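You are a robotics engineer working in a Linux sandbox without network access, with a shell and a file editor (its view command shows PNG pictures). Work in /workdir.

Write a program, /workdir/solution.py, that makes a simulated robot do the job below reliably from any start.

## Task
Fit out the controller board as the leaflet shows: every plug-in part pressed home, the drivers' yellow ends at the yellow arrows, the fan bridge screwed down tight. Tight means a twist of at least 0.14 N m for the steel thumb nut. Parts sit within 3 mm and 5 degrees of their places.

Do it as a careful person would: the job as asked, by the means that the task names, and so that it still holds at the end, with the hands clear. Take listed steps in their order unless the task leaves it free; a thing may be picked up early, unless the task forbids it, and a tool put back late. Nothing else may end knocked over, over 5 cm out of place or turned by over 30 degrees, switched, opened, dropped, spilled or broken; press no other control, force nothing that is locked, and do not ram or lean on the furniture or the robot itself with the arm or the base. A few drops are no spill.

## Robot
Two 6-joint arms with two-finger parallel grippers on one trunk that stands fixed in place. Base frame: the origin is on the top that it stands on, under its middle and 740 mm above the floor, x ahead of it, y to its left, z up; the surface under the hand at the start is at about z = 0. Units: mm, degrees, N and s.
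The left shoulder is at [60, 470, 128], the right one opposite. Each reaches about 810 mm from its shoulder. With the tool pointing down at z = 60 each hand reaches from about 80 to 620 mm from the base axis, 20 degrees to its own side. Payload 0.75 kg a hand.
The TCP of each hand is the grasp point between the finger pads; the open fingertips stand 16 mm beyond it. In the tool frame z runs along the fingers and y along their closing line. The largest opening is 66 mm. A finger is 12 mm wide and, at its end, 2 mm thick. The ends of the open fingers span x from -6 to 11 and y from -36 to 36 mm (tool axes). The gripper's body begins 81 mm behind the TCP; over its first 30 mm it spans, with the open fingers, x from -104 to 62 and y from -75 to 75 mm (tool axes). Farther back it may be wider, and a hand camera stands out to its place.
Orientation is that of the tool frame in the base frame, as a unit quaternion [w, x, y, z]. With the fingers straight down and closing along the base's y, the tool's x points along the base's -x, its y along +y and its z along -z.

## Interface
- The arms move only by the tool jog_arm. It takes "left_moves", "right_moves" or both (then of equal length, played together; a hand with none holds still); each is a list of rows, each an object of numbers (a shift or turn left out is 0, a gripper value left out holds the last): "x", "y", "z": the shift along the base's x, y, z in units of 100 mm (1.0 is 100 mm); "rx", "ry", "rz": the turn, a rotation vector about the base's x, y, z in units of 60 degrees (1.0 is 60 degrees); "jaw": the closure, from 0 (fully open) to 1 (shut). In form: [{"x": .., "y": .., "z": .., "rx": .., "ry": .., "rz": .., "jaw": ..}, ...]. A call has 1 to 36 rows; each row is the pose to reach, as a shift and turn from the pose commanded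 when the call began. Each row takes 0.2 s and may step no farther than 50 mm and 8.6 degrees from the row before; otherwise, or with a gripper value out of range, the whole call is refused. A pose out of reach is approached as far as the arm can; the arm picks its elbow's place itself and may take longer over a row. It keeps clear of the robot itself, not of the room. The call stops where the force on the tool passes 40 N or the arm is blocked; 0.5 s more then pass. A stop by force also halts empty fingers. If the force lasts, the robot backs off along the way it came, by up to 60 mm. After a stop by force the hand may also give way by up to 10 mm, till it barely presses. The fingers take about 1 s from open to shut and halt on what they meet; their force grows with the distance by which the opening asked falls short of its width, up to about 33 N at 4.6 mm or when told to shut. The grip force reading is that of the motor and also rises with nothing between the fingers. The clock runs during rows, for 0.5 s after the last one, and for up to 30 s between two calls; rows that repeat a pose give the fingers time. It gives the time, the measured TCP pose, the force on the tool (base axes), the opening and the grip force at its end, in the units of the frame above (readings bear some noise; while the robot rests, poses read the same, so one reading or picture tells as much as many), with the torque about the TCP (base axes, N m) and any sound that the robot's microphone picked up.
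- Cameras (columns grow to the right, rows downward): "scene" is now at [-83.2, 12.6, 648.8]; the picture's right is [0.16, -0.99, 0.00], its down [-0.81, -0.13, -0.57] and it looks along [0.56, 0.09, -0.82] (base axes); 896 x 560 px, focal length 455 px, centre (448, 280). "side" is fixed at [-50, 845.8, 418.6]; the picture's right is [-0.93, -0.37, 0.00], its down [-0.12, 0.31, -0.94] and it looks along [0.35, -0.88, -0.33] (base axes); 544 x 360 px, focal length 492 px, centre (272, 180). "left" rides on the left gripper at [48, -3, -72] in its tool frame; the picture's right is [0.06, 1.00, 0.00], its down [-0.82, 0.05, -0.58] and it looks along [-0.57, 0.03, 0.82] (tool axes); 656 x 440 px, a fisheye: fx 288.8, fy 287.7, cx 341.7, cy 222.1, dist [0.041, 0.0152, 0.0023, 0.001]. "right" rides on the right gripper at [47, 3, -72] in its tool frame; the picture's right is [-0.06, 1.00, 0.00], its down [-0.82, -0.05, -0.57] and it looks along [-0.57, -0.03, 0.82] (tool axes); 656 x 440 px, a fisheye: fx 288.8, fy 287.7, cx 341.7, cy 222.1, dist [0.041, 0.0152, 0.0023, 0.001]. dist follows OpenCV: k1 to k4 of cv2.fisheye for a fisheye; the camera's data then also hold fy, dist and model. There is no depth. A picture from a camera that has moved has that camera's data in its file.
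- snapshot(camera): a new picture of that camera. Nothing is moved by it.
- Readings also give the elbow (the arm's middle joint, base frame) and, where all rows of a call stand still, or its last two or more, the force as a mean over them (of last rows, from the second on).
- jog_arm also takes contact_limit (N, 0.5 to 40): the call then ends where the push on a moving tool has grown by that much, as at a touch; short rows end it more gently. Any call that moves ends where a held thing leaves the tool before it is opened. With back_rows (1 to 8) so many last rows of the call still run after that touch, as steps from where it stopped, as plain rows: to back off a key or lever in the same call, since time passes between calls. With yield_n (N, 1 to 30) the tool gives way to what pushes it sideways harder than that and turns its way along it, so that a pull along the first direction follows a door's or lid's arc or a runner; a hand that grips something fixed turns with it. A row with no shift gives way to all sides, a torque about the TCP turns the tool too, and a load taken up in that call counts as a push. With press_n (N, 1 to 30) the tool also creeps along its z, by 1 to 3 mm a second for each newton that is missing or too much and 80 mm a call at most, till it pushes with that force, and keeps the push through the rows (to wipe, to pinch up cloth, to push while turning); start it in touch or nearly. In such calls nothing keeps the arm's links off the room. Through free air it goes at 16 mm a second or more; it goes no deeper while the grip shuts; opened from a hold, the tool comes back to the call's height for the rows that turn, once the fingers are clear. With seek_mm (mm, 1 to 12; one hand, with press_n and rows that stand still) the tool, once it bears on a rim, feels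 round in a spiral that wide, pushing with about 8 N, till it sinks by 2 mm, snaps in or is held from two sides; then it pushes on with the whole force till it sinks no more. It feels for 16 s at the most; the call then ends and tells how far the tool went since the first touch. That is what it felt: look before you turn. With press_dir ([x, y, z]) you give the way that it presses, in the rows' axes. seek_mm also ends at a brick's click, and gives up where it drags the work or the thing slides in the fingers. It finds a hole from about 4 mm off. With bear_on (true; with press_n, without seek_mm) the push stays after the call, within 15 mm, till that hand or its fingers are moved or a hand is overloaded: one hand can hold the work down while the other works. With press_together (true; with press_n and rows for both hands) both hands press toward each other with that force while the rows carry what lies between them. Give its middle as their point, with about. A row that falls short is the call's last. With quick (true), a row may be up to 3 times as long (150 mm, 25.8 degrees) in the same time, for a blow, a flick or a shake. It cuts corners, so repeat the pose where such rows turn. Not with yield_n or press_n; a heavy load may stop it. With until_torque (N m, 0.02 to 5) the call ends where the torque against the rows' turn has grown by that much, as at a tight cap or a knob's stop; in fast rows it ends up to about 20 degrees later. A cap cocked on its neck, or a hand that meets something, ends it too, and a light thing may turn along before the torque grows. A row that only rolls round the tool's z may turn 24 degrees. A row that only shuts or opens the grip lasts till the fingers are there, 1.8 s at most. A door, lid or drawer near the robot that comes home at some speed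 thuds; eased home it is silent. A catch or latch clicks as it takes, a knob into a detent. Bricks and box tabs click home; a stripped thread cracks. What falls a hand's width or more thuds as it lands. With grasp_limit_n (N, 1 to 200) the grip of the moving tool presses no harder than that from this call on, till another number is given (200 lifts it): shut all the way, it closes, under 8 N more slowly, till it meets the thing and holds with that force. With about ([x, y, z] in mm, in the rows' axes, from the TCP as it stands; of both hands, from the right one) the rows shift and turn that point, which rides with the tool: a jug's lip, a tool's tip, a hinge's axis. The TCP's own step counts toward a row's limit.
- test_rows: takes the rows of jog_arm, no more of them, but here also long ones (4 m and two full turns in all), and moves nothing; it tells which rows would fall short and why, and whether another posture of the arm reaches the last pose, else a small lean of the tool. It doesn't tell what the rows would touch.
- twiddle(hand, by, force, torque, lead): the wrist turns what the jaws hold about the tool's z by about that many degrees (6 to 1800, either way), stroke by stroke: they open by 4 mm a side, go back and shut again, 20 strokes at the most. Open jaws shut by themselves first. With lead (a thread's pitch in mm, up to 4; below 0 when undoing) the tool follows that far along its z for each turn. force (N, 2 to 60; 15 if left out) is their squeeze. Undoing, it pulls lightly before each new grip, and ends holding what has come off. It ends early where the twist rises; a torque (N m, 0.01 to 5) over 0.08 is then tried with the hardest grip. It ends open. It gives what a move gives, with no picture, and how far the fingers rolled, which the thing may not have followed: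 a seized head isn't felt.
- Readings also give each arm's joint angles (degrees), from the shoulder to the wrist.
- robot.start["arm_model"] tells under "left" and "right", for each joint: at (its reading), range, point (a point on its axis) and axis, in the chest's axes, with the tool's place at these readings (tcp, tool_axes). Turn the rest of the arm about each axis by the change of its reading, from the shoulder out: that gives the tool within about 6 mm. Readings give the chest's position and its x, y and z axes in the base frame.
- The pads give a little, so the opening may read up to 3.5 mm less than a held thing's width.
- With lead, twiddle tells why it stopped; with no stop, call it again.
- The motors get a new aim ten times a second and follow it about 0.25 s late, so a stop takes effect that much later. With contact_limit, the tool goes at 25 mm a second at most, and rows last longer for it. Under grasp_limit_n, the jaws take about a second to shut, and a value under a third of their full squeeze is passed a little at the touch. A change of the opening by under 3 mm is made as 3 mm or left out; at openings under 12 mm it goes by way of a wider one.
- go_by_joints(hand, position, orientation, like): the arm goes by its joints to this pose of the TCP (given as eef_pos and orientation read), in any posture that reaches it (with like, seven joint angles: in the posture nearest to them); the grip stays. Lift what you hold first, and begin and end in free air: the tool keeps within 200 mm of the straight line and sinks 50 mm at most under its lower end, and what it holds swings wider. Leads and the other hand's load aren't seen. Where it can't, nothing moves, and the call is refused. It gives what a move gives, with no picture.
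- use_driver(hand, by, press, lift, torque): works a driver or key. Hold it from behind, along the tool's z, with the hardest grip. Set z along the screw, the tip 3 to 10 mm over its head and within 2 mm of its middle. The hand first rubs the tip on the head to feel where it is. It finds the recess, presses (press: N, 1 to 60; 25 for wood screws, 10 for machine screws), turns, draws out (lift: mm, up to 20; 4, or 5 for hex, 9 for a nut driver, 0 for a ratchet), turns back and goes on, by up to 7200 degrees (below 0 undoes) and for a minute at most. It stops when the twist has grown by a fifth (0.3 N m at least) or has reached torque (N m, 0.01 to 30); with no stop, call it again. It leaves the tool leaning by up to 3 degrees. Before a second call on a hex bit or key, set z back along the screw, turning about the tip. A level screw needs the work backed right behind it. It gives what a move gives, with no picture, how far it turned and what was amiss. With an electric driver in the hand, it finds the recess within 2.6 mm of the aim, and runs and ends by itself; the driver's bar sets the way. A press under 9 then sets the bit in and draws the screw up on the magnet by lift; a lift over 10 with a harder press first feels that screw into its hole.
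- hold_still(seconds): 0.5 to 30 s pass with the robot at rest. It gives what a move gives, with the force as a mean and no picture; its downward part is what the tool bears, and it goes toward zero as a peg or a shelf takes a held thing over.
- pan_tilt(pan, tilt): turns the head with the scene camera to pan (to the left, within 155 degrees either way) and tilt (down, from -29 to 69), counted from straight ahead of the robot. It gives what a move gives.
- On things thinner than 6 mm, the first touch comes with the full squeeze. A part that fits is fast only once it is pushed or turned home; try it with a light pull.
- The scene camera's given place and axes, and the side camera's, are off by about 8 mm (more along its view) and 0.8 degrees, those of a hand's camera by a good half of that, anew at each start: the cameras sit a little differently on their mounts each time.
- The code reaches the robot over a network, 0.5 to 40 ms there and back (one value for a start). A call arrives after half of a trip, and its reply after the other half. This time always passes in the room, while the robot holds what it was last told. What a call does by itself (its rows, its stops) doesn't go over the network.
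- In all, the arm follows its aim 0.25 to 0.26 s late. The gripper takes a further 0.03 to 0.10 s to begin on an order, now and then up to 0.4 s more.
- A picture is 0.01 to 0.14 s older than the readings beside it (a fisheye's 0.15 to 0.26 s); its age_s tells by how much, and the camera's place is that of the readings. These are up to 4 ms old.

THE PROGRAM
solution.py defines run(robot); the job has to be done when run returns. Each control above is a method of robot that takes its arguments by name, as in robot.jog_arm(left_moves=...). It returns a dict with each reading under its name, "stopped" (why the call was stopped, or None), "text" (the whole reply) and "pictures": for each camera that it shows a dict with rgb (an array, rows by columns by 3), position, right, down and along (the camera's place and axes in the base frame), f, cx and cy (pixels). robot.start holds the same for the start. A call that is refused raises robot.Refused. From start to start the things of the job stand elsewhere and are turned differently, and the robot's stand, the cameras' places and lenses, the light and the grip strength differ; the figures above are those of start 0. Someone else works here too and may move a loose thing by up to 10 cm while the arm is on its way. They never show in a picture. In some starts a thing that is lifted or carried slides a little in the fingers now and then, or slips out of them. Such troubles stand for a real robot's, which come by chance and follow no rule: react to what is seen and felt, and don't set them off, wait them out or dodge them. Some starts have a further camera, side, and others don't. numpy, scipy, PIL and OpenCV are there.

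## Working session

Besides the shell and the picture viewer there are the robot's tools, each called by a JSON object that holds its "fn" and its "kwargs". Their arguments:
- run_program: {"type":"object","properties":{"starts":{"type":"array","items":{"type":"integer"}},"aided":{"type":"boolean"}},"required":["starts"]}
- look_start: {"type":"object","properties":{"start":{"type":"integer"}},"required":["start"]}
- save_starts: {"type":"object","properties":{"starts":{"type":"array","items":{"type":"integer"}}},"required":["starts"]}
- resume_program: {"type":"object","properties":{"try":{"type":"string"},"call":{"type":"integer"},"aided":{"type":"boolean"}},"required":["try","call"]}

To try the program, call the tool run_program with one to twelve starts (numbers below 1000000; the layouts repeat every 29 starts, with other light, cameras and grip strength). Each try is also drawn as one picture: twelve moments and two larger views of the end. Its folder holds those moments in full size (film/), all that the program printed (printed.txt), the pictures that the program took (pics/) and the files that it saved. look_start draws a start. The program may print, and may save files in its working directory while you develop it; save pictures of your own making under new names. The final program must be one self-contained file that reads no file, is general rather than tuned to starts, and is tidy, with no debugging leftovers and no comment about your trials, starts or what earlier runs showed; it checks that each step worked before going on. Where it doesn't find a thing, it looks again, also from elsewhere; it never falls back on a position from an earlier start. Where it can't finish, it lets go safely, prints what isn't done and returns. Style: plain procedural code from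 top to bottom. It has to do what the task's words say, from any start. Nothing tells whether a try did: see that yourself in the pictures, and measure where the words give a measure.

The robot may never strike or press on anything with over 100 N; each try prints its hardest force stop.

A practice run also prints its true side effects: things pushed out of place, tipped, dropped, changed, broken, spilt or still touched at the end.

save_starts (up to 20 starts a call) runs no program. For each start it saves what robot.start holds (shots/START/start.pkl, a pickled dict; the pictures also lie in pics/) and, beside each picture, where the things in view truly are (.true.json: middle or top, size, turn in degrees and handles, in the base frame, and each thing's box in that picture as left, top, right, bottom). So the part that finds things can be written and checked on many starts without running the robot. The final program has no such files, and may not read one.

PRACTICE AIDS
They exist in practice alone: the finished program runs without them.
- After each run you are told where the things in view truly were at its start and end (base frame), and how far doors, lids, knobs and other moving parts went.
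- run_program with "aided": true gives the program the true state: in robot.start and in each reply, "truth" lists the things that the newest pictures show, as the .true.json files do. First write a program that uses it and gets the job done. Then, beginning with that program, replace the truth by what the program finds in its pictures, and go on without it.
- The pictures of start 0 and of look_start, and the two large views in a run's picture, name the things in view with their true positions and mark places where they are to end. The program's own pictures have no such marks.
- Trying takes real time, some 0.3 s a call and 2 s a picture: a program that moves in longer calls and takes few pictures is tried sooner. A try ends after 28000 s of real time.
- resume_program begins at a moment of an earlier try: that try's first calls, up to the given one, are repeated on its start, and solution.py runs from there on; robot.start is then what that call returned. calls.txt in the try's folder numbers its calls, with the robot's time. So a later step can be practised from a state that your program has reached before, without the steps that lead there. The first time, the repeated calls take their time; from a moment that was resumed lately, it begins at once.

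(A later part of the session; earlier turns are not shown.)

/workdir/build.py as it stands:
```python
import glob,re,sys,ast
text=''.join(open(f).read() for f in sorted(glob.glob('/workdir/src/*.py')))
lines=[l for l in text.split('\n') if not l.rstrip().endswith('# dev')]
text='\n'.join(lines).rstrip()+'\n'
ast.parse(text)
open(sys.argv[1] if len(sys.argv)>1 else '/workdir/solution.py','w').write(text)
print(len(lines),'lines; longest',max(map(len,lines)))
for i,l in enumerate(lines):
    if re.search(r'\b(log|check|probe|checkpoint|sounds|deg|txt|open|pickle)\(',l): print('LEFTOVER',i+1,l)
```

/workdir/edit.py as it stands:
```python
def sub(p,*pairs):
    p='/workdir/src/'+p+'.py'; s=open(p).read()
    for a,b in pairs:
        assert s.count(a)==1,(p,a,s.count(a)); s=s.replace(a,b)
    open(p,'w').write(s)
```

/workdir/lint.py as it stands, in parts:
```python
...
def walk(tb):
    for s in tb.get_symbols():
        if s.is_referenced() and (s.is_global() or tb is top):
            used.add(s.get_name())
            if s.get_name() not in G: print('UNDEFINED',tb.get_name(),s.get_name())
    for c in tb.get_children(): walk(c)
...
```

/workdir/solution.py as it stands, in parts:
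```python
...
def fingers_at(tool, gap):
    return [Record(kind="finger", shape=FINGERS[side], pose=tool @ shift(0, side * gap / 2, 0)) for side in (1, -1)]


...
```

{"fn": "run_program", "kwargs": {"starts": [100,101,102,103,104,105,106,107,108,109,110,111], "aided": false}}

```text
start 100: the program crashed; ended at 34 s after 39 calls; force stops 0; side effects: none; picture: runs/039_start100/film.png
truly, at the start (base frame, mm): fan bridge middle [444.0, 195.0, 23.0], turned -92.0 degrees; stepper driver middle [240.0, 380.0, 14.0], turned -142.0 degrees; stepper driver middle [237.0, 307.0, 14.0], turned 156.0 degrees; stepper driver middle [351.0, 374.0, 18.0], turned -89.0 degrees; stepper driver middle [395.0, 320.0, 11.0], turned 0.0 degrees; red fuse middle [456.0, 38.0, 3.0], turned 13.0 degrees; blue fuse middle [143.0, 169.0, 3.0], turned -164.0 degrees; grey relay middle [451.0, -20.0, 8.0], turned -143.0 degrees; memory stick middle [268.0, -34.0, 28.0], turned -90.0 degrees; green terminal plug middle [181.0, 81.0, 6.0], turned 102.0 degrees; orange terminal plug middle [239.0, -64.0, 10.0], turned -51.0 degrees; black terminal plug middle [357.0, 35.0, 11.0], turned 9.0 degrees; steel thumb nut middle [451.0, 327.0, 7.0], turned 104.0 degrees; steel thumb nut middle [95.0, 125.0, 7.0], turned -145.0 degrees; driver holder middle [301.0, 347.0, 6.0], turned -89.0 degrees; red scrap tray middle [295.0, 472.0, 12.0], turned -90.0 degrees
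truly, at the end (base frame, mm): fan bridge middle [444.0, 195.0, 23.0], turned -92.0 degrees; stepper driver middle [240.0, 380.0, 14.0], turned -142.0 degrees; stepper driver middle [237.0, 307.0, 14.0], turned 156.0 degrees; stepper driver middle [351.0, 374.0, 18.0], turned -89.0 degrees; stepper driver middle [395.0, 320.0, 11.0], turned 0.0 degrees; red fuse middle [456.0, 38.0, 3.0], turned 13.0 degrees; blue fuse middle [143.0, 169.0, 3.0], turned -164.0 degrees; grey relay middle [451.0, -20.0, 8.0], turned -143.0 degrees; memory stick middle [268.0, -34.0, 28.0], turned -90.0 degrees; green terminal plug middle [181.0, 81.0, 6.0], turned 102.0 degrees; orange terminal plug middle [239.0, -64.0, 10.0], turned -51.0 degrees; black terminal plug middle [357.0, 35.0, 11.0], turned 9.0 degrees; steel thumb nut middle [451.0, 327.0, 7.0], turned 104.0 degrees; steel thumb nut middle [95.0, 125.0, 7.0], turned -145.0 degrees; driver holder middle [301.0, 347.0, 6.0], turned -89.0 degrees; red scrap tray middle [295.0, 472.0, 12.0], turned -90.0 degrees
Traceback (most recent call last):
  File "solution.py", line 2739, in run
    views = first_survey(job)
  File "solution.py", line 1844, in first_survey
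    find_fingers(arm, own[-5:])
    ~~~~~~~~~~~~^^^^^^^^^^^^^^^
  File "solution.py", line 1082, in find_fingers
    for finger in fingers_at(level.pose @ tool, view.gap):
                                                ^^^^^^^^
AttributeError: 'types.SimpleNamespace' object has no attribute 'gap'

start 101: the program crashed; ended at 34 s after 39 calls; force stops 0; side effects: none; picture: runs/039_start101/film.png
truly, at the start (base frame, mm): fan bridge middle [395.0, 97.0, 21.0], turned 79.0 degrees; stepper driver middle [242.0, 349.0, 8.0], turned -70.0 degrees; stepper driver middle [215.0, 353.0, 12.0], turned 33.0 degrees; stepper driver middle [363.0, 327.0, 14.0], turned -72.0 degrees; stepper driver middle [379.0, 287.0, 11.0], turned -108.0 degrees; red fuse middle [365.0, -76.0, 3.0], turned -8.0 degrees; blue fuse middle [348.0, -46.0, 9.0], turned -156.0 degrees; grey relay middle [157.0, 88.0, 8.0], turned -162.0 degrees; memory stick middle [268.0, -34.0, 28.0], turned -90.0 degrees; green terminal plug middle [288.0, 57.0, 6.0], turned -178.0 degrees; orange terminal plug middle [183.0, -95.0, 6.0], turned -14.0 degrees; black terminal plug middle [251.0, -99.0, 5.0], turned 18.0 degrees; steel thumb nut middle [135.0, 184.0, 7.0], turned 12.0 degrees; steel thumb nut middle [280.0, 352.0, 13.0], turned 96.0 degrees; black thumb nut middle [280.0, 630.0, 94.0], turned -90.0 degrees; motor pinion middle [280.0, 595.0, 60.0], turned to 0.0 degrees (shut 0.0, open 360.0)
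truly, at the end (base frame, mm): fan bridge middle [395.0, 97.0, 21.0], turned 79.0 degrees; stepper driver middle [242.0, 349.0, 8.0], turned -70.0 degrees; stepper driver middle [215.0, 353.0, 12.0], turned 33.0 degrees; stepper driver middle [363.0, 327.0, 14.0], turned -72.0 degrees; stepper driver middle [379.0, 287.0, 11.0], turned -108.0 degrees; red fuse middle [365.0, -76.0, 3.0], turned -8.0 degrees; blue fuse middle [348.0, -46.0, 9.0], turned -156.0 degrees; grey relay middle [157.0, 88.0, 8.0], turned -162.0 degrees; memory stick middle [268.0, -34.0, 28.0], turned -90.0 degrees; green terminal plug middle [288.0, 57.0, 6.0], turned -178.0 degrees; orange terminal plug middle [183.0, -95.0, 6.0], turned -14.0 degrees; black terminal plug middle [251.0, -99.0, 5.0], turned 18.0 degrees; steel thumb nut middle [135.0, 184.0, 7.0], turned 12.0 degrees; steel thumb nut middle [280.0, 352.0, 13.0], turned 96.0 degrees; driver holder middle [337.0, 347.0, 6.0], turned -91.0 degrees; red scrap tray middle [295.0, 472.0, 12.0], turned -90.0 degrees
truly, parts that move: motor pinion turns from 0 (shut) to 360 (open) degrees: 0 at the start, 0 to 0 on the way, 0 at the end
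Traceback (most recent call last):
  File "solution.py", line 2739, in run
    views = first_survey(job)
  File "solution.py", line 1844, in first_survey
    find_fingers(arm, own[-5:])
    ~~~~~~~~~~~~^^^^^^^^^^^^^^^
  File "solution.py", line 1082, in find_fingers
    for finger in fingers_at(level.pose @ tool, view.gap):
                                                ^^^^^^^^
AttributeError: 'types.SimpleNamespace' object has no attribute 'gap'

start 102: the program crashed; ended at 33 s after 39 calls; force stops 0; side effects: none; picture: runs/039_start102/film.png
truly, at the start (base frame, mm): fan bridge middle [374.0, 166.0, 22.0], turned 84.0 degrees; stepper driver middle [309.0, 363.0, 14.0], turned 84.0 degrees; stepper driver middle [290.0, 322.0, 18.0], turned -90.0 degrees; stepper driver middle [363.0, 394.0, 14.0], turned -120.0 degrees; stepper driver middle [340.0, 322.0, 18.0], turned -90.0 degrees; red fuse middle [28.0, 73.0, 3.0], turned -28.0 degrees; blue fuse middle [133.0, 194.0, 3.0], turned 123.0 degrees; grey relay middle [350.0, -97.0, 8.0], turned -66.0 degrees; memory stick middle [298.0, -22.0, 28.0], turned -90.0 degrees; green terminal plug middle [280.0, 12.0, 12.0], turned 129.0 degrees; orange terminal plug middle [267.0, -83.0, 6.0], turned -141.0 degrees; black terminal plug middle [372.0, -36.0, 11.0], turned 28.0 degrees; steel thumb nut middle [196.0, 181.0, 9.0], turned -105.0 degrees; steel thumb nut middle [441.0, 300.0, 7.0], turned -104.0 degrees; black thumb nut middle [280.0, 630.0, 94.0], turned -90.0 degrees; extruder cover middle [280.0, 620.0, 84.0], turned -90.0 degrees
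truly, at the end (base frame, mm): fan bridge middle [374.0, 166.0, 22.0], turned 84.0 degrees; stepper driver middle [309.0, 363.0, 14.0], turned 84.0 degrees; stepper driver middle [290.0, 322.0, 18.0], turned -90.0 degrees; stepper driver middle [363.0, 394.0, 14.0], turned -120.0 degrees; stepper driver middle [340.0, 322.0, 18.0], turned -90.0 degrees; red fuse middle [28.0, 73.0, 3.0], turned -28.0 degrees; blue fuse middle [133.0, 194.0, 3.0], turned 123.0 degrees; grey relay middle [350.0, -97.0, 8.0], turned -66.0 degrees; memory stick middle [298.0, -22.0, 28.0], turned -90.0 degrees; green terminal plug middle [280.0, 12.0, 12.0], turned 129.0 degrees; orange terminal plug middle [267.0, -83.0, 6.0], turned -141.0 degrees; black terminal plug middle [372.0, -36.0, 11.0], turned 28.0 degrees; steel thumb nut middle [196.0, 181.0, 9.0], turned -105.0 degrees; steel thumb nut middle [441.0, 300.0, 7.0], turned -104.0 degrees; driver holder middle [290.0, 348.0, 6.0], turned -90.0 degrees; red scrap tray middle [295.0, 472.0, 12.0], turned -90.0 degrees
Traceback (most recent call last):
  File "solution.py", line 2739, in run
    views = first_survey(job)
  File "solution.py", line 1844, in first_survey
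    find_fingers(arm, own[-5:])
    ~~~~~~~~~~~~^^^^^^^^^^^^^^^
  File "solution.py", line 1082, in find_fingers
    for finger in fingers_at(level.pose @ tool, view.gap):
                                                ^^^^^^^^
AttributeError: 'types.SimpleNamespace' object has no attribute 'gap'

start 103: the program crashed; ended at 33 s after 39 calls; force stops 0; side effects: none; picture: runs/039_start103/film.png
truly, at the start (base frame, mm): fan bridge middle [393.0, 214.0, 22.0], turned -68.0 degrees; stepper driver middle [297.0, 378.0, 18.0], turned -88.0 degrees; stepper driver middle [95.0, 266.0, 12.0], turned 146.0 degrees; stepper driver middle [347.0, 380.0, 18.0], turned -88.0 degrees; stepper driver middle [348.0, 328.0, 18.0], turned -88.0 degrees; red fuse middle [175.0, 308.0, 3.0], turned -61.0 degrees; blue fuse middle [160.0, 199.0, 3.0], turned 50.0 degrees; grey relay middle [165.0, 119.0, 8.0], turned 85.0 degrees; memory stick middle [234.0, -18.0, 28.0], turned -95.0 degrees; green terminal plug middle [164.0, 14.0, 9.0], turned -24.0 degrees; orange terminal plug middle [201.0, -100.0, 6.0], turned -26.0 degrees; black terminal plug middle [322.0, 1.0, 18.0], turned -95.0 degrees; steel thumb nut middle [417.0, 417.0, 7.0], turned -82.0 degrees; steel thumb nut middle [202.0, 190.0, 7.0], turned -48.0 degrees; black thumb nut middle [280.0, 630.0, 94.0], turned -90.0 degrees; extruder cover middle [280.0, 620.0, 84.0], turned -90.0 degrees
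truly, at the end (base frame, mm): fan bridge middle [393.0, 214.0, 22.0], turned -68.0 degrees; stepper driver middle [297.0, 378.0, 18.0], turned -88.0 degrees; stepper driver middle [95.0, 266.0, 12.0], turned 146.0 degrees; stepper driver middle [347.0, 380.0, 18.0], turned -88.0 degrees; stepper driver middle [348.0, 328.0, 18.0], turned -88.0 degrees; red fuse middle [175.0, 308.0, 3.0], turned -61.0 degrees; blue fuse middle [160.0, 199.0, 3.0], turned 50.0 degrees; grey relay middle [165.0, 119.0, 8.0], turned 85.0 degrees; memory stick middle [234.0, -18.0, 28.0], turned -95.0 degrees; green terminal plug middle [164.0, 14.0, 9.0], turned -24.0 degrees; orange terminal plug middle [201.0, -100.0, 6.0], turned -26.0 degrees; black terminal plug middle [322.0, 1.0, 18.0], turned -95.0 degrees; steel thumb nut middle [417.0, 417.0, 7.0], turned -82.0 degrees; steel thumb nut middle [202.0, 190.0, 7.0], turned -48.0 degrees; driver holder middle [298.0, 352.0, 6.0], turned -88.0 degrees; red scrap tray middle [295.0, 472.0, 12.0], turned -90.0 degrees
Traceback (most recent call last):
  File "solution.py", line 2739, in run
    views = first_survey(job)
  File "solution.py", line 1844, in first_survey
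    find_fingers(arm, own[-5:])
    ~~~~~~~~~~~~^^^^^^^^^^^^^^^
  File "solution.py", line 1082, in find_fingers
    for finger in fingers_at(level.pose @ tool, view.gap):
                                                ^^^^^^^^
AttributeError: 'types.SimpleNamespace' object has no attribute 'gap'

start 104: the program crashed; ended at 34 s after 39 calls; force stops 0; side effects: none; picture: runs/039_start104/film.png
truly, at the start (base frame, mm): fan bridge middle [442.0, 135.0, 23.0], turned -87.0 degrees; stepper driver middle [271.0, 356.0, 14.0], turned 7.0 degrees; stepper driver middle [210.0, 290.0, 11.0], turned -113.0 degrees; stepper driver middle [340.0, 374.0, 18.0], turned -90.0 degrees; stepper driver middle [340.0, 322.0, 18.0], turned -90.0 degrees; red fuse middle [456.0, -30.0, 3.0], turned 93.0 degrees; blue fuse middle [375.0, -58.0, 3.0], turned -146.0 degrees; grey relay middle [371.0, 183.0, 11.0], turned 138.0 degrees; memory stick middle [204.0, -37.0, 28.0], turned -99.0 degrees; green terminal plug middle [256.0, 8.0, 18.0], turned -99.0 degrees; orange terminal plug middle [180.0, -10.0, 12.0], turned 99.0 degrees; black terminal plug middle [402.0, -8.0, 5.0], turned -72.0 degrees; steel thumb nut middle [100.0, 254.0, 7.0], turned 111.0 degrees; steel thumb nut middle [413.0, 262.0, 7.0], turned -81.0 degrees; driver holder middle [290.0, 348.0, 6.0], turned -90.0 degrees; red scrap tray middle [295.0, 472.0, 12.0], turned -90.0 degrees
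truly, at the end (base frame, mm): fan bridge middle [442.0, 135.0, 23.0], turned -87.0 degrees; stepper driver middle [271.0, 356.0, 14.0], turned 7.0 degrees; stepper driver middle [210.0, 290.0, 11.0], turned -113.0 degrees; stepper driver middle [340.0, 374.0, 18.0], turned -90.0 degrees; stepper driver middle [340.0, 322.0, 18.0], turned -90.0 degrees; red fuse middle [456.0, -30.0, 3.0], turned 93.0 degrees; blue fuse middle [375.0, -58.0, 3.0], turned -146.0 degrees; grey relay middle [371.0, 183.0, 11.0], turned 138.0 degrees; memory stick middle [204.0, -37.0, 28.0], turned -99.0 degrees; green terminal plug middle [256.0, 8.0, 18.0], turned -99.0 degrees; orange terminal plug middle [180.0, -10.0, 12.0], turned 99.0 degrees; black terminal plug middle [402.0, -8.0, 5.0], turned -72.0 degrees; steel thumb nut middle [100.0, 254.0, 7.0], turned 111.0 degrees; steel thumb nut middle [413.0, 262.0, 7.0], turned -81.0 degrees; driver holder middle [290.0, 348.0, 6.0], turned -90.0 degrees; red scrap tray middle [295.0, 472.0, 12.0], turned -90.0 degrees
Traceback (most recent call last):
  File "solution.py", line 2739, in run
    views = first_survey(job)
  File "solution.py", line 1844, in first_survey
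    find_fingers(arm, own[-5:])
    ~~~~~~~~~~~~^^^^^^^^^^^^^^^
  File "solution.py", line 1082, in find_fingers
    for finger in fingers_at(level.pose @ tool, view.gap):
                                                ^^^^^^^^
AttributeError: 'types.SimpleNamespace' object has no attribute 'gap'

start 105: the program crashed; ended at 33 s after 39 calls; force stops 0; side effects: none; picture: runs/039_start105/film.png
truly, at the start (base frame, mm): fan bridge middle [467.0, 187.0, 23.0], turned -90.0 degrees; stepper driver middle [203.0, 348.0, 8.0], turned -16.0 degrees; stepper driver middle [302.0, 326.0, 18.0], turned -92.0 degrees; stepper driver middle [333.0, 348.0, 14.0], turned 109.0 degrees; stepper driver middle [341.0, 293.0, 11.0], turned -105.0 degrees; red fuse middle [163.0, 135.0, 3.0], turned 45.0 degrees; blue fuse middle [108.0, -7.0, 3.0], turned 116.0 degrees; grey relay middle [468.0, 4.0, 8.0], turned -91.0 degrees; memory stick middle [268.0, -34.0, 28.0], turned -90.0 degrees; green terminal plug middle [304.0, 56.0, 7.0], turned -27.0 degrees; orange terminal plug middle [249.0, 13.0, 12.0], turned -15.0 degrees; black terminal plug middle [416.0, -21.0, 5.0], turned -179.0 degrees; steel thumb nut middle [464.0, 329.0, 7.0], turned -114.0 degrees; steel thumb nut middle [95.0, 101.0, 7.0], turned 57.0 degrees; driver holder middle [302.0, 352.0, 6.0], turned -92.0 degrees; red scrap tray middle [295.0, 472.0, 12.0], turned -90.0 degrees
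truly, at the end (base frame, mm): fan bridge middle [467.0, 187.0, 23.0], turned -90.0 degrees; stepper driver middle [203.0, 348.0, 8.0], turned -16.0 degrees; stepper driver middle [302.0, 326.0, 18.0], turned -92.0 degrees; stepper driver middle [333.0, 348.0, 14.0], turned 109.0 degrees; stepper driver middle [341.0, 293.0, 11.0], turned -105.0 degrees; red fuse middle [163.0, 135.0, 3.0], turned 45.0 degrees; blue fuse middle [108.0, -7.0, 3.0], turned 116.0 degrees; grey relay middle [468.0, 4.0, 8.0], turned -91.0 degrees; memory stick middle [268.0, -34.0, 28.0], turned -90.0 degrees; green terminal plug middle [304.0, 56.0, 7.0], turned -27.0 degrees; orange terminal plug middle [249.0, 13.0, 12.0], turned -15.0 degrees; black terminal plug middle [416.0, -21.0, 5.0], turned -179.0 degrees; steel thumb nut middle [464.0, 329.0, 7.0], turned -114.0 degrees; steel thumb nut middle [95.0, 101.0, 7.0], turned 57.0 degrees; driver holder middle [302.0, 352.0, 6.0], turned -92.0 degrees; red scrap tray middle [295.0, 472.0, 12.0], turned -90.0 degrees
Traceback (most recent call last):
  File "solution.py", line 2739, in run
    views = first_survey(job)
  File "solution.py", line 1844, in first_survey
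    find_fingers(arm, own[-5:])
    ~~~~~~~~~~~~^^^^^^^^^^^^^^^
  File "solution.py", line 1082, in find_fingers
    for finger in fingers_at(level.pose @ tool, view.gap):
                                                ^^^^^^^^
AttributeError: 'types.SimpleNamespace' object has no attribute 'gap'

start 106: the program crashed; ended at 35 s after 39 calls; force stops 0; side effects: none; picture: runs/039_start106/film.png
truly, at the start (base frame, mm): fan bridge middle [418.0, 165.0, 23.0], turned -89.0 degrees; stepper driver middle [214.0, 354.0, 12.0], turned -162.0 degrees; stepper driver middle [268.0, 348.0, 14.0], turned 43.0 degrees; stepper driver middle [353.0, 374.0, 18.0], turned -83.0 degrees; stepper driver middle [335.0, 286.0, 10.0], turned -83.0 degrees; red fuse middle [96.0, 228.0, 3.0], turned 32.0 degrees; blue fuse middle [408.0, 20.0, 3.0], turned 174.0 degrees; grey relay middle [308.0, 53.0, 11.0], turned 112.0 degrees; memory stick middle [268.0, -34.0, 28.0], turned -90.0 degrees; green terminal plug middle [312.0, 18.0, 18.0], turned -90.0 degrees; orange terminal plug middle [160.0, 80.0, 6.0], turned 67.0 degrees; black terminal plug middle [343.0, 27.0, 11.0], turned -1.0 degrees; steel thumb nut middle [94.0, 94.0, 7.0], turned 150.0 degrees; steel thumb nut middle [366.0, 223.0, 7.0], turned -96.0 degrees; plug holder middle [290.0, -8.0, 8.0], turned -90.0 degrees; yellow towel middle [247.0, -194.0, 19.0], its own corners [[304.0, -247.0, 1.0], [344.0, -173.0, 1.0], [125.0, -161.0, 1.0], [178.0, -324.0, 1.0]], 27% lying open
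truly, at the end (base frame, mm): fan bridge middle [418.0, 165.0, 23.0], turned -89.0 degrees; stepper driver middle [214.0, 354.0, 12.0], turned -162.0 degrees; stepper driver middle [268.0, 348.0, 14.0], turned 43.0 degrees; stepper driver middle [353.0, 374.0, 18.0], turned -83.0 degrees; stepper driver middle [335.0, 286.0, 10.0], turned -83.0 degrees; red fuse middle [96.0, 228.0, 3.0], turned 32.0 degrees; blue fuse middle [408.0, 20.0, 3.0], turned 174.0 degrees; grey relay middle [308.0, 53.0, 11.0], turned 112.0 degrees; memory stick middle [268.0, -34.0, 28.0], turned -90.0 degrees; green terminal plug middle [312.0, 18.0, 18.0], turned -90.0 degrees; orange terminal plug middle [160.0, 80.0, 6.0], turned 67.0 degrees; black terminal plug middle [343.0, 27.0, 11.0], turned -1.0 degrees; steel thumb nut middle [94.0, 94.0, 7.0], turned 150.0 degrees; steel thumb nut middle [366.0, 223.0, 7.0], turned -96.0 degrees; driver holder middle [306.0, 343.0, 6.0], turned -83.0 degrees; red scrap tray middle [295.0, 472.0, 12.0], turned -90.0 degrees
Traceback (most recent call last):
  File "solution.py", line 2739, in run
    views = first_survey(job)
  File "solution.py", line 1844, in first_survey
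    find_fingers(arm, own[-5:])
    ~~~~~~~~~~~~^^^^^^^^^^^^^^^
  File "solution.py", line 1082, in find_fingers
    for finger in fingers_at(level.pose @ tool, view.gap):
                                                ^^^^^^^^
AttributeError: 'types.SimpleNamespace' object has no attribute 'gap'

start 107: the program crashed; ended at 33 s after 39 calls; force stops 0; side effects: none; picture: runs/039_start107/film.png
truly, at the start (base frame, mm): fan bridge middle [425.0, 170.0, 23.0], turned -90.0 degrees; stepper driver middle [252.0, 385.0, 14.0], turned -34.0 degrees; stepper driver middle [290.0, 322.0, 18.0], turned -90.0 degrees; stepper driver middle [371.0, 384.0, 14.0], turned -180.0 degrees; stepper driver middle [426.0, 330.0, 12.0], turned 113.0 degrees; red fuse middle [90.0, 226.0, 3.0], turned 179.0 degrees; blue fuse middle [132.0, 110.0, 3.0], turned -51.0 degrees; grey relay middle [379.0, 159.0, 10.0], turned -107.0 degrees; memory stick middle [257.0, -41.0, 28.0], turned -88.0 degrees; green terminal plug middle [299.0, 12.0, 18.0], turned -88.0 degrees; orange terminal plug middle [421.0, -7.0, 6.0], turned 23.0 degrees; black terminal plug middle [350.0, 51.0, 6.0], turned 117.0 degrees; steel thumb nut middle [267.0, 279.0, 9.0], turned -74.0 degrees; steel thumb nut middle [230.0, 279.0, 9.0], turned -13.0 degrees; black thumb nut middle [280.0, 630.0, 94.0], turned -90.0 degrees; extruder cover middle [280.0, 620.0, 84.0], turned -90.0 degrees
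truly, at the end (base frame, mm): fan bridge middle [425.0, 170.0, 23.0], turned -90.0 degrees; stepper driver middle [252.0, 385.0, 14.0], turned -34.0 degrees; stepper driver middle [290.0, 322.0, 18.0], turned -90.0 degrees; stepper driver middle [371.0, 384.0, 14.0], turned -180.0 degrees; stepper driver middle [426.0, 330.0, 12.0], turned 113.0 degrees; red fuse middle [90.0, 226.0, 3.0], turned 179.0 degrees; blue fuse middle [132.0, 110.0, 3.0], turned -51.0 degrees; grey relay middle [379.0, 159.0, 10.0], turned -107.0 degrees; memory stick middle [257.0, -41.0, 28.0], turned -88.0 degrees; green terminal plug middle [299.0, 12.0, 18.0], turned -88.0 degrees; orange terminal plug middle [421.0, -7.0, 6.0], turned 23.0 degrees; black terminal plug middle [350.0, 51.0, 6.0], turned 117.0 degrees; steel thumb nut middle [267.0, 279.0, 9.0], turned -74.0 degrees; steel thumb nut middle [230.0, 279.0, 9.0], turned -13.0 degrees; driver holder middle [290.0, 348.0, 6.0], turned -90.0 degrees; red scrap tray middle [295.0, 472.0, 12.0], turned -90.0 degrees
Traceback (most recent call last):
  File "solution.py", line 2739, in run
    views = first_survey(job)
  File "solution.py", line 1844, in first_survey
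    find_fingers(arm, own[-5:])
    ~~~~~~~~~~~~^^^^^^^^^^^^^^^
  File "solution.py", line 1082, in find_fingers
    for finger in fingers_at(level.pose @ tool, view.gap):
                                                ^^^^^^^^
AttributeError: 'types.SimpleNamespace' object has no attribute 'gap'

start 108: the program crashed; ended at 34 s after 39 calls; force stops 0; side effects: none; picture: runs/039_start108/film.png
truly, at the start (base frame, mm): fan bridge middle [458.0, 210.0, 23.0], turned -76.0 degrees; stepper driver middle [290.0, 374.0, 18.0], turned -90.0 degrees; stepper driver middle [287.0, 347.0, 14.0], turned 82.0 degrees; stepper driver middle [452.0, 346.0, 12.0], turned -39.0 degrees; stepper driver middle [342.0, 284.0, 8.0], turned -23.0 degrees; red fuse middle [180.0, 99.0, 3.0], turned -157.0 degrees; blue fuse middle [301.0, 13.0, 9.0], turned 124.0 degrees; grey relay middle [432.0, -86.0, 8.0], turned 93.0 degrees; memory stick middle [282.0, -20.0, 28.0], turned -93.0 degrees; green terminal plug middle [236.0, 7.0, 12.0], turned -55.0 degrees; orange terminal plug middle [253.0, -39.0, 12.0], turned -147.0 degrees; black terminal plug middle [368.0, -102.0, 5.0], turned -86.0 degrees; steel thumb nut middle [196.0, 220.0, 7.0], turned 172.0 degrees; steel thumb nut middle [142.0, 247.0, 7.0], turned 56.0 degrees; driver holder middle [290.0, 348.0, 6.0], turned -90.0 degrees; red scrap tray middle [295.0, 472.0, 12.0], turned -90.0 degrees
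truly, at the end (base frame, mm): fan bridge middle [458.0, 210.0, 23.0], turned -76.0 degrees; stepper driver middle [290.0, 374.0, 18.0], turned -90.0 degrees; stepper driver middle [287.0, 347.0, 14.0], turned 82.0 degrees; stepper driver middle [452.0, 346.0, 12.0], turned -39.0 degrees; stepper driver middle [342.0, 284.0, 8.0], turned -23.0 degrees; red fuse middle [180.0, 99.0, 3.0], turned -157.0 degrees; blue fuse middle [301.0, 13.0, 9.0], turned 124.0 degrees; grey relay middle [432.0, -86.0, 8.0], turned 93.0 degrees; memory stick middle [282.0, -20.0, 28.0], turned -93.0 degrees; green terminal plug middle [236.0, 7.0, 12.0], turned -55.0 degrees; orange terminal plug middle [253.0, -39.0, 12.0], turned -147.0 degrees; black terminal plug middle [368.0, -102.0, 5.0], turned -86.0 degrees; steel thumb nut middle [196.0, 220.0, 7.0], turned 172.0 degrees; steel thumb nut middle [142.0, 247.0, 7.0], turned 56.0 degrees; driver holder middle [290.0, 348.0, 6.0], turned -90.0 degrees; red scrap tray middle [295.0, 472.0, 12.0], turned -90.0 degrees
Traceback (most recent call last):
  File "solution.py", line 2739, in run
    views = first_survey(job)
  File "solution.py", line 1844, in first_survey
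    find_fingers(arm, own[-5:])
    ~~~~~~~~~~~~^^^^^^^^^^^^^^^
  File "solution.py", line 1082, in find_fingers
    for finger in fingers_at(level.pose @ tool, view.gap):
                                                ^^^^^^^^
AttributeError: 'types.SimpleNamespace' object has no attribute 'gap'

start 109: the program crashed; ended at 34 s after 39 calls; force stops 0; side effects: none; picture: runs/039_start109/film.png
truly, at the start (base frame, mm): fan bridge middle [397.0, 173.0, 23.0], turned -89.0 degrees; stepper driver middle [231.0, 393.0, 13.0], turned 65.0 degrees; stepper driver middle [200.0, 303.0, 12.0], turned -155.0 degrees; stepper driver middle [435.0, 281.0, 12.0], turned -137.0 degrees; stepper driver middle [343.0, 290.0, 10.0], turned -90.0 degrees; red fuse middle [162.0, 186.0, 3.0], turned -125.0 degrees; blue fuse middle [111.0, -51.0, 3.0], turned 75.0 degrees; grey relay middle [292.0, 50.0, 11.0], turned 45.0 degrees; memory stick middle [284.0, -41.0, 28.0], turned -88.0 degrees; green terminal plug middle [252.0, -19.0, 12.0], turned -89.0 degrees; orange terminal plug middle [125.0, 18.0, 6.0], turned 50.0 degrees; black terminal plug middle [353.0, -55.0, 11.0], turned 5.0 degrees; steel thumb nut middle [246.0, 319.0, 13.0], turned -160.0 degrees; steel thumb nut middle [112.0, 101.0, 7.0], turned -172.0 degrees; driver holder middle [290.0, 348.0, 6.0], turned -90.0 degrees; yellow towel middle [247.0, -194.0, 19.0], its own corners [[304.0, -247.0, 1.0], [344.0, -173.0, 1.0], [125.0, -161.0, 1.0], [178.0, -324.0, 1.0]], 27% lying open
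truly, at the end (base frame, mm): fan bridge middle [397.0, 173.0, 23.0], turned -89.0 degrees; stepper driver middle [231.0, 393.0, 13.0], turned 65.0 degrees; stepper driver middle [200.0, 303.0, 12.0], turned -155.0 degrees; stepper driver middle [435.0, 281.0, 12.0], turned -137.0 degrees; stepper driver middle [343.0, 290.0, 10.0], turned -90.0 degrees; red fuse middle [162.0, 186.0, 3.0], turned -125.0 degrees; blue fuse middle [111.0, -51.0, 3.0], turned 75.0 degrees; grey relay middle [292.0, 50.0, 11.0], turned 45.0 degrees; memory stick middle [284.0, -41.0, 28.0], turned -88.0 degrees; green terminal plug middle [252.0, -19.0, 12.0], turned -89.0 degrees; orange terminal plug middle [125.0, 18.0, 6.0], turned 50.0 degrees; black terminal plug middle [353.0, -55.0, 11.0], turned 5.0 degrees; steel thumb nut middle [246.0, 319.0, 13.0], turned -160.0 degrees; steel thumb nut middle [112.0, 101.0, 7.0], turned -172.0 degrees; driver holder middle [290.0, 348.0, 6.0], turned -90.0 degrees; red scrap tray middle [295.0, 472.0, 12.0], turned -90.0 degrees
Traceback (most recent call last):
  File "solution.py", line 2739, in run
    views = first_survey(job)
  File "solution.py", line 1844, in first_survey
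    find_fingers(arm, own[-5:])
    ~~~~~~~~~~~~^^^^^^^^^^^^^^^
  File "solution.py", line 1082, in find_fingers
    for finger in fingers_at(level.pose @ tool, view.gap):
                                                ^^^^^^^^
AttributeError: 'types.SimpleNamespace' object has no attribute 'gap'

start 110: the program crashed; ended at 34 s after 39 calls; force stops 0; side effects: none; picture: runs/039_start110/film.png
truly, at the start (base frame, mm): fan bridge middle [396.0, 148.0, 23.0], turned -91.0 degrees; stepper driver middle [289.0, 358.0, 18.0], turned -83.0 degrees; stepper driver middle [295.0, 307.0, 18.0], turned -83.0 degrees; stepper driver middle [441.0, 379.0, 12.0], turned -9.0 degrees; stepper driver middle [391.0, 291.0, 11.0], turned -59.0 degrees; red fuse middle [166.0, -6.0, 3.0], turned 97.0 degrees; blue fuse middle [274.0, -30.0, 9.0], turned -57.0 degrees; grey relay middle [125.0, 65.0, 8.0], turned -93.0 degrees; memory stick middle [299.0, -64.0, 28.0], turned -81.0 degrees; green terminal plug middle [334.0, -6.0, 18.0], turned -81.0 degrees; orange terminal plug middle [275.0, -110.0, 8.0], turned -163.0 degrees; black terminal plug middle [375.0, -81.0, 9.0], turned -81.0 degrees; steel thumb nut middle [165.0, 175.0, 7.0], turned 94.0 degrees; steel thumb nut middle [168.0, 223.0, 7.0], turned 12.0 degrees; plug holder middle [317.0, -35.0, 8.0], turned -81.0 degrees; yellow towel middle [247.0, -194.0, 19.0], its own corners [[304.0, -247.0, 1.0], [344.0, -173.0, 1.0], [125.0, -161.0, 1.0], [178.0, -324.0, 1.0]], 27% lying open
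truly, at the end (base frame, mm): fan bridge middle [396.0, 148.0, 23.0], turned -91.0 degrees; stepper driver middle [289.0, 358.0, 18.0], turned -83.0 degrees; stepper driver middle [295.0, 307.0, 18.0], turned -83.0 degrees; stepper driver middle [441.0, 379.0, 12.0], turned -9.0 degrees; stepper driver middle [391.0, 291.0, 11.0], turned -59.0 degrees; red fuse middle [166.0, -6.0, 3.0], turned 97.0 degrees; blue fuse middle [274.0, -30.0, 9.0], turned -57.0 degrees; grey relay middle [125.0, 65.0, 8.0], turned -93.0 degrees; memory stick middle [299.0, -64.0, 28.0], turned -81.0 degrees; green terminal plug middle [334.0, -6.0, 18.0], turned -81.0 degrees; orange terminal plug middle [275.0, -110.0, 8.0], turned -163.0 degrees; black terminal plug middle [375.0, -81.0, 9.0], turned -81.0 degrees; steel thumb nut middle [165.0, 175.0, 7.0], turned 94.0 degrees; steel thumb nut middle [168.0, 223.0, 7.0], turned 12.0 degrees; driver holder middle [292.0, 332.0, 6.0], turned -83.0 degrees; red scrap tray middle [295.0, 472.0, 12.0], turned -90.0 degrees
Traceback (most recent call last):
  File "solution.py", line 2739, in run
    views = first_survey(job)
  File "solution.py", line 1844, in first_survey
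    find_fingers(arm, own[-5:])
    ~~~~~~~~~~~~^^^^^^^^^^^^^^^
  File "solution.py", line 1082, in find_fingers
    for finger in fingers_at(level.pose @ tool, view.gap):
                                                ^^^^^^^^
AttributeError: 'types.SimpleNamespace' object has no attribute 'gap'

start 111: the program crashed; ended at 34 s after 39 calls; force stops 0; side effects: none; picture: runs/039_start111/film.png
truly, at the start (base frame, mm): fan bridge middle [417.0, 103.0, 19.0], turned -89.0 degrees; stepper driver middle [239.0, 335.0, 14.0], turned -100.0 degrees; stepper driver middle [179.0, 255.0, 12.0], turned -72.0 degrees; stepper driver middle [340.0, 374.0, 18.0], turned -90.0 degrees; stepper driver middle [318.0, 282.0, 8.0], turned -90.0 degrees; red fuse middle [99.0, 230.0, 3.0], turned 25.0 degrees; blue fuse middle [331.0, 27.0, 9.0], turned 66.0 degrees; grey relay middle [112.0, 117.0, 8.0], turned 134.0 degrees; memory stick middle [264.0, -40.0, 28.0], turned -90.0 degrees; green terminal plug middle [247.0, -74.0, 9.0], turned -63.0 degrees; orange terminal plug middle [400.0, -103.0, 6.0], turned 120.0 degrees; black terminal plug middle [436.0, -39.0, 5.0], turned 165.0 degrees; steel thumb nut middle [127.0, 322.0, 7.0], turned 114.0 degrees; steel thumb nut middle [370.0, 142.0, 9.0], turned 90.0 degrees; black thumb nut middle [280.0, 630.0, 94.0], turned -90.0 degrees; motor pinion middle [280.0, 595.0, 60.0], turned to 0.0 degrees (shut 0.0, open 360.0)
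truly, at the end (base frame, mm): fan bridge middle [417.0, 103.0, 19.0], turned -89.0 degrees; stepper driver middle [239.0, 335.0, 14.0], turned -100.0 degrees; stepper driver middle [179.0, 255.0, 12.0], turned -72.0 degrees; stepper driver middle [340.0, 374.0, 18.0], turned -90.0 degrees; stepper driver middle [318.0, 282.0, 8.0], turned -90.0 degrees; red fuse middle [99.0, 230.0, 3.0], turned 25.0 degrees; blue fuse middle [331.0, 27.0, 9.0], turned 66.0 degrees; grey relay middle [112.0, 117.0, 8.0], turned 134.0 degrees; memory stick middle [264.0, -40.0, 28.0], turned -90.0 degrees; green terminal plug middle [247.0, -74.0, 9.0], turned -63.0 degrees; orange terminal plug middle [400.0, -103.0, 6.0], turned 120.0 degrees; black terminal plug middle [436.0, -39.0, 5.0], turned 165.0 degrees; steel thumb nut middle [127.0, 322.0, 7.0], turned 114.0 degrees; steel thumb nut middle [370.0, 142.0, 9.0], turned 90.0 degrees; driver holder middle [290.0, 348.0, 6.0], turned -90.0 degrees; red scrap tray middle [295.0, 472.0, 12.0], turned -90.0 degrees
truly, parts that move: motor pinion turns from 0 (shut) to 360 (open) degrees: 0 at the start, 0 to 0 on the way, 0 at the end
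Traceback (most recent call last):
  File "solution.py", line 2739, in run
    views = first_survey(job)
  File "solution.py", line 1844, in first_survey
    find_fingers(arm, own[-5:])
    ~~~~~~~~~~~~^^^^^^^^^^^^^^^
  File "solution.py", line 1082, in find_fingers
    for finger in fingers_at(level.pose @ tool, view.gap):
                                                ^^^^^^^^
AttributeError: 'types.SimpleNamespace' object has no attribute 'gap'
```

```bash
cd /workdir; grep -n '# dev$' src/*.py | grep -vE ':\s*log\(' | cut -c1-230; echo; cat src/g_look.py; sed -n 1,34p xp.py | cut -c1-260
```

```text
src/g_look.py:69:    view.hand, view.gap, view.joints, view.picture = arm.hand, arm.gap, arm.joints, picture  # dev
src/h_move.py:132:        open("settle.txt", "a").write("%s %d %.2f %s dq %s leads %s\n" % (arm.hand, _, norm(tip_miss(arm, tool)), tip_miss(arm, tool), joints_to(arm, tool, arm.joints) - arm.joints, arm.leads.T.ravel()))  # dev
src/k_find.py:249:        job.guesses = getattr(job, "guesses", []) + guesses  # dev
src/n_fit.py:19:    open("push.txt", "a").write(repr([np.round(v, 3).tolist() for v in (force, aim - arm.joints, arm.leads[:, 0], arm.joints, reply[arm.hand + "_contact_force"], reply[arm.hand + "_torque"])]) + "\n")  # dev
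src/n_fit.py:109:    checkpoint(job, "lined bridge", goal=goal)  # dev
src/n_fit.py:119:    checkpoint(job, "lined nut", goal=goal)  # dev
src/o_run.py:64:        checkpoint(job, "no plan", thing=thing)  # dev
src/o_run.py:93:    checkpoint(job, "task " + kind); log(job, "=== task", len(job.fitted), kind)  # dev
src/o_run.py:168:        pickle.dump(dict(views=[slim(v) for v in views], truth=job.robot.truth), open("survey.pkl", "wb"))  # dev
src/o_run.py:178:        open("log.txt", "a").write("EXC " + __import__("traceback").format_exc())  # dev



# ---------------------------------------------------------------- taking pictures with the hands

@functools.cache
def field_of_view(height, width, x, y, radius):
    rows, columns = np.indices((height, width))
    inside = (np.minimum(rows, height - 1 - rows) > 2) & (np.minimum(columns, width - 1 - columns) > 2)
    return (inside & (np.hypot(columns - x, rows - y) < radius)).astype(np.float32)


def make_view(picture, camera):
    """A picture with its colours balanced on the mat."""
    lens = Record(focal=np.array([picture["f"], picture.get("fy", picture["f"])]),
                  centre=np.array([picture["cx"], picture["cy"]]), dist=picture.get("dist"))
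    image = picture["rgb"].astype(np.float32)
    field = field_of_view(*image.shape[:2], *lens.centre, np.inf if lens.dist is None else 1.11 * lens.focal[0])
    valid = field > 0
    mat = (mat_mask(image) > 0) & valid
    gains = PAINT_COLOURS[0] / np.median(image[mat], 0) if mat.sum() > 3000 else np.ones(3)
    noise = 1.5 * np.median(np.abs(image - blur(image, 1.0))[valid]) * gains.mean()
    balanced = (image * gains).astype(np.float32)
    return Record(lens=lens, pose=camera, valid=field, fingers=[], grain=0.3 + 0.03 * noise,
                  smooth=cv2.convertScaleAbs(blur(balanced, 0.55 + 0.08 * noise)), sharp=blur(balanced, 0.5))


def edges_met(view, thing):
    edges = visible_edges(view, thing, [])
    return np.mean(edge_terms(view, thing.pose, edges, 2)[1]) if len(edges.index) > 30 else 0


def locate(view, doubt, origin, board, others):
    """Corrects a view's pose, known to within doubt, by the grid and the board. Returns what they tell of it."""
    guess, prior = view.pose, inverse(doubt)
    marks = grid_marks(view)
    spread = np.sqrt(np.trace(doubt[3:, 3:]) / 3)
    if spread > 0.009 and len(marks.rays) > 25:
        view.pose, lines = grid_lock(view, marks, 1.2 * spread)
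        step = step_between(guess, view.pose)
        likely = doubt[:2, 2:] @ np.linalg.solve(doubt[2:, 2:], step[2:])
        view.pose[:2, 3] += likely + (origin - lines - likely + GRID_PITCH / 2) % GRID_PITCH - GRID_PITCH / 2
        if board is not None:
            view.pose = max((shift(x, y, 0) @ view.pose for x, y in itertools.product((0, -GRID_PITCH, GRID_PITCH), repeat=2)),
                            key=lambda camera: edges_met(Record(**{**vars(view), "pose": camera}), board))
        marks = grid_marks(view)
    for number, reach in enumerate((8, 5, 3, 2, 1.5, 1.2)):
        misses, moves = grid_terms(view.pose, marks, origin)
        weights = marks.strengths * tapered(misses, 1.2 * reach) / 0.5 ** 2
        view.marks_met = np.sum(np.abs(misses) < 1), len(misses)
        matrix, pull = moves.T * weights @ moves, -moves.T * weights @ misses
        if board is not None and number > 1:
            if number % 2 == 0:
                edges = visible_edges(view, board, others)
            if len(edges.index) > 10:
                misses, weights, moves = edge_terms(view, board.pose, edges, reach)
                moves[:, 3:] += np.cross(board.pose[:3, 3] - view.pose[:3, 3], moves[:, :3])
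                weighted = moves.T * weights * tapered(misses, 1.2 * reach) / 0.7 ** 2
                matrix, pull = matrix + weighted @ moves, pull - weighted @ misses
        view.pose = nudged(view.pose, np.linalg.solve(matrix + prior, pull + prior @ step_between(view.pose, guess)))
    return matrix


def look(job, arm):
    """A picture of a hand's camera, with the camera's true pose. The arm's model learns from it."""
    picture = job.robot.snapshot(camera=arm.hand)["pictures"][arm.hand]
    arm.joints = joints_for(arm, read_camera(picture) @ inverse(arm.mount), arm.joints)
    camera, moves = model_camera(arm, arm.joints)
    view = make_view(picture, camera)
    view.hand, view.gap, view.joints, view.picture = arm.hand, arm.gap, arm.joints, picture  # dev
    view.fingers = fingers_at(camera @ arm.grip, arm.gap)
    if job.grid is None:
        view.pose, job.grid = grid_lock(view, grid_marks(view), 0.06)
    doubt = moves @ arm.doubt @ moves.T + np.diag((1.5 * MODEL_NOISE) ** 2)
    certainty = locate(view, doubt, job.grid, job.board, job.things + in_hands(job, arm))
    met, count = view.marks_met
    view.located = met > 0.6 * count and np.linalg.eigvalsh(certainty * np.outer(MODEL_NOISE, MODEL_NOISE))[0] > 0.5
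    if met <= 0.6 * count:
        view.pose = tool_at(arm) @ inverse(arm.grip)
    if view.located:
        sighting = Record(joints=arm.joints, pose=view.pose, certainty=inverse(inverse(certainty) + np.diag(MODEL_NOISE ** 2)))
        arm.sightings = arm.sightings[:20] + arm.sightings[20:][-30:] + [sighting]
        calibrate(arm, 3 if len(arm.sightings) < 8 else 1)
        camera = model_camera(arm, arm.joints)[0]
    arm.fix = Record(camera=camera, step=step_between(camera, view.pose))
    view.tool = view.pose @ arm.grip
    view.fingers = fingers_at(view.tool, arm.gap)
    return view


def other_arm(job, arm):
    return job.arms["left" if arm.hand == "right" else "right"]


def in_hands(job, arm):
    """The other hand's fingers and what either hand holds, where they now are."""
    other = other_arm(job, arm)
    held = [make_thing(one.held.kind, tool_at(one) @ one.held.in_hand) for one in (arm, other) if one.held]
    return fingers_at(tool_at(other), other.gap) + held


def find_fingers(arm, views):
    """Measures where the fingers are in the camera's frame, from their outline in some views."""
    tool = inverse(true_mount(arm))
    prior = np.diag(np.repeat([1.0, 0.006], 3) ** -2)
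    first = tool
    for reach in (6, 4, 3, 2, 1.5):
        matrix, pull = prior, prior @ step_between(tool, first)
        for view in views:
            level = Record(**{**vars(view), "pose": shift(0, 0, 500), "fingers": []})
            for finger in fingers_at(level.pose @ tool, view.gap):
                edges = visible_edges(level, finger, [])
                misses, weights, moves = edge_terms(level, finger.pose, edges, reach)
                moves[:, 3:] += np.cross(finger.pose[:3, 3] - level.pose[:3, 3] - tool[:3, 3], moves[:, :3])
                outline = (edges.own.sum(0) == 1) & (edges.points[:, 2] > -25)
                weighted = moves.T * weights * outline * tapered(misses, 1.2 * reach) / len(views)
                matrix, pull = matrix + weighted @ moves, pull + weighted @ misses
        tool = nudged(tool, np.linalg.solve(matrix, pull))
    arm.grip = tool
"experiment helpers"
import dev
from dev import *
START=os.getcwd().split('start')[-1]
class Tap:
    "counts calls; keeps truth and sounds"
    def __init__(s,robot,n=0): s.r=robot; s.start=robot.start; s.Refused=robot.Refused; s.truth={}; s.n=n; s.sounds=[]; s.note(robot.start)
    def note(s,r):
        for name in {o['name'] for o in r.get('truth') or []}: 
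            new=[o for o in r['truth'] if o['name']==name]
            s.truth[name]=new+[o for o in s.truth.get(name,[]) if all(norm(np.subtract(o['centre'],q['centre']))>12 for q in new)] if name in('stepper driver','steel thumb nut') else new
    def __getattr__(s,k):
        def f(**a):
            s.n+=1
            try: r=getattr(s.r,k)(**a)
            except s.Refused as e: open('log.txt','a').write('REFUSED %s %s\n'%(k,str(e)[:200])); raise
            s.note(r); s.last=r
            s.sounds+=[l for l in txt(r) if 'click' in l or 'thud' in l or 'crack' in l or 'sound' in l or 'hear' in l]
            return r
        return f
def txt(r): return [l for l in r['text'].split('\n') if not (':' in l and l.split(':')[0] in r and 'sound' not in l) and 'allow a turn' not in l]
def sounds(job): s=job.robot.sounds; job.robot.sounds=[]; return s or ''
def deg(s): return np.round(s*[1,1,1,57.3,57.3,57.3],1)
COUNT=[0]
def log(job,*a,shots=None):
    tag=''
    if shots:
        views,t,known=shots; COUNT[0]+=1; tag='#%d'%COUNT[0]; os.makedirs('shots',exist_ok=True); ims=[]
        for v in views:
            c=centre_of(t); half=int(np.clip(1.25*t.shape.radius*290/norm(c-v.pose[:3,3]),25,300)); ims.append(cv2.resize(overlay(v,[t],known,c,half,max(1,200//half),1.15),(240,240),interpolation=cv2.INTER_AREA))
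            cv2.putText(ims[-1],tag+' '+str(a[0]),(2,14),0,0.45,(0,255,255))
        cv2.imwrite('shots/%03d.jpg'%COUNT[0],np.hstack(ims))
        pickle.dump(([slim(v) for v in views],(t.kind,t.pose),[(k.kind,k.pose) for k in known if k.kind!='finger']),open('shots/%03d.pkl'%COUNT[0],'wb'))
    open('log.txt','a').write('%.0f/%d/%.0f '%(job.reply['t'],job.robot.n,time.process_time())+' '.join(map(str,a))+' '+tag+'\n')
```

```bash
cd /workdir; python3 - <<'E'
from edit import sub
sub('g_look',('''    view.hand, view.gap, view.joints, view.picture = arm.hand, arm.gap, arm.joints, picture  # dev
    view.fingers = fingers_at(camera @ arm.grip, arm.gap)
''','''    view.hand, view.joints, view.picture = arm.hand, arm.joints, picture  # dev
    view.gap, view.fingers = arm.gap, fingers_at(camera @ arm.grip, arm.gap)
'''))
sub('o_run',('''    except (robot.Refused, ArithmeticError, LookupError, TypeError, ValueError, cv2.error) as trouble:
        print("Had to stop:", trouble)''','''    except Exception as trouble:
        print(f"Had to stop: {trouble!r}")'''))
E
python3 build.py; python3 lint.py; grep -nE "(view|own|level|other|v)\.(hand|joints|picture)\b|job\.guesses|\.truth" solution.py | cut -c1-170; python3 - <<'E'
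import ast,numpy as np,cv2
from scipy.spatial.transform import Rotation
t=ast.parse(open('/workdir/solution.py').read())
stores={n.attr for n in ast.walk(t) if isinstance(n,ast.Attribute) and isinstance(n.ctx,ast.Store)}|{k.arg for n in ast.walk(t) if isinstance(n,ast.Call) and getattr(n.func,'id','')=='Record' for k in n.keywords if k.arg}
loads={n.attr for n in ast.walk(t) if isinstance(n,ast.Attribute) and isinstance(n.ctx,ast.Load)}
lib=set(dir(np))|set(dir(np.ndarray))|set(dir(cv2))|set(dir(Rotation))|set(dir(np.linalg))|set(dir(list))|set(dir(dict))|set(dir(str))|set(dir(np.random.Generator))|set(dir(np.add))
print('read but never set:',loads-stores-lib)
E
timeout 20 grep -n "class Robot" -A30 /dev/null; cp solution.py /tmp/sol_040.py; rm -rf /tmp/src_g; cp -r src /tmp/src_g
```

```text
2754 lines; longest 130
LEFTOVER 561     light = cv2.remap(np.log(0.6 * red + 0.4 * green), pixels, None, cv2.INTER_LINEAR)
LEFTOVER 743     return np.log(np.clip(PAINT_TABLE[paint, cells] / background, 0.08, 12))
unused globals ['make_shape', 'run', 'plug_solids']
unread fields set()
1517:    if stops is None and not other.held and np.abs(other.joints - other.home).max() > 5:
read but never set: {'hold_still', 'start', 'pan_tilt', 'go_by_joints', 'partial', 'room', 'Refused', 'twiddle', 'product', 'default_rng', 'snapshot', 'jog_arm', 'cache'}
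```

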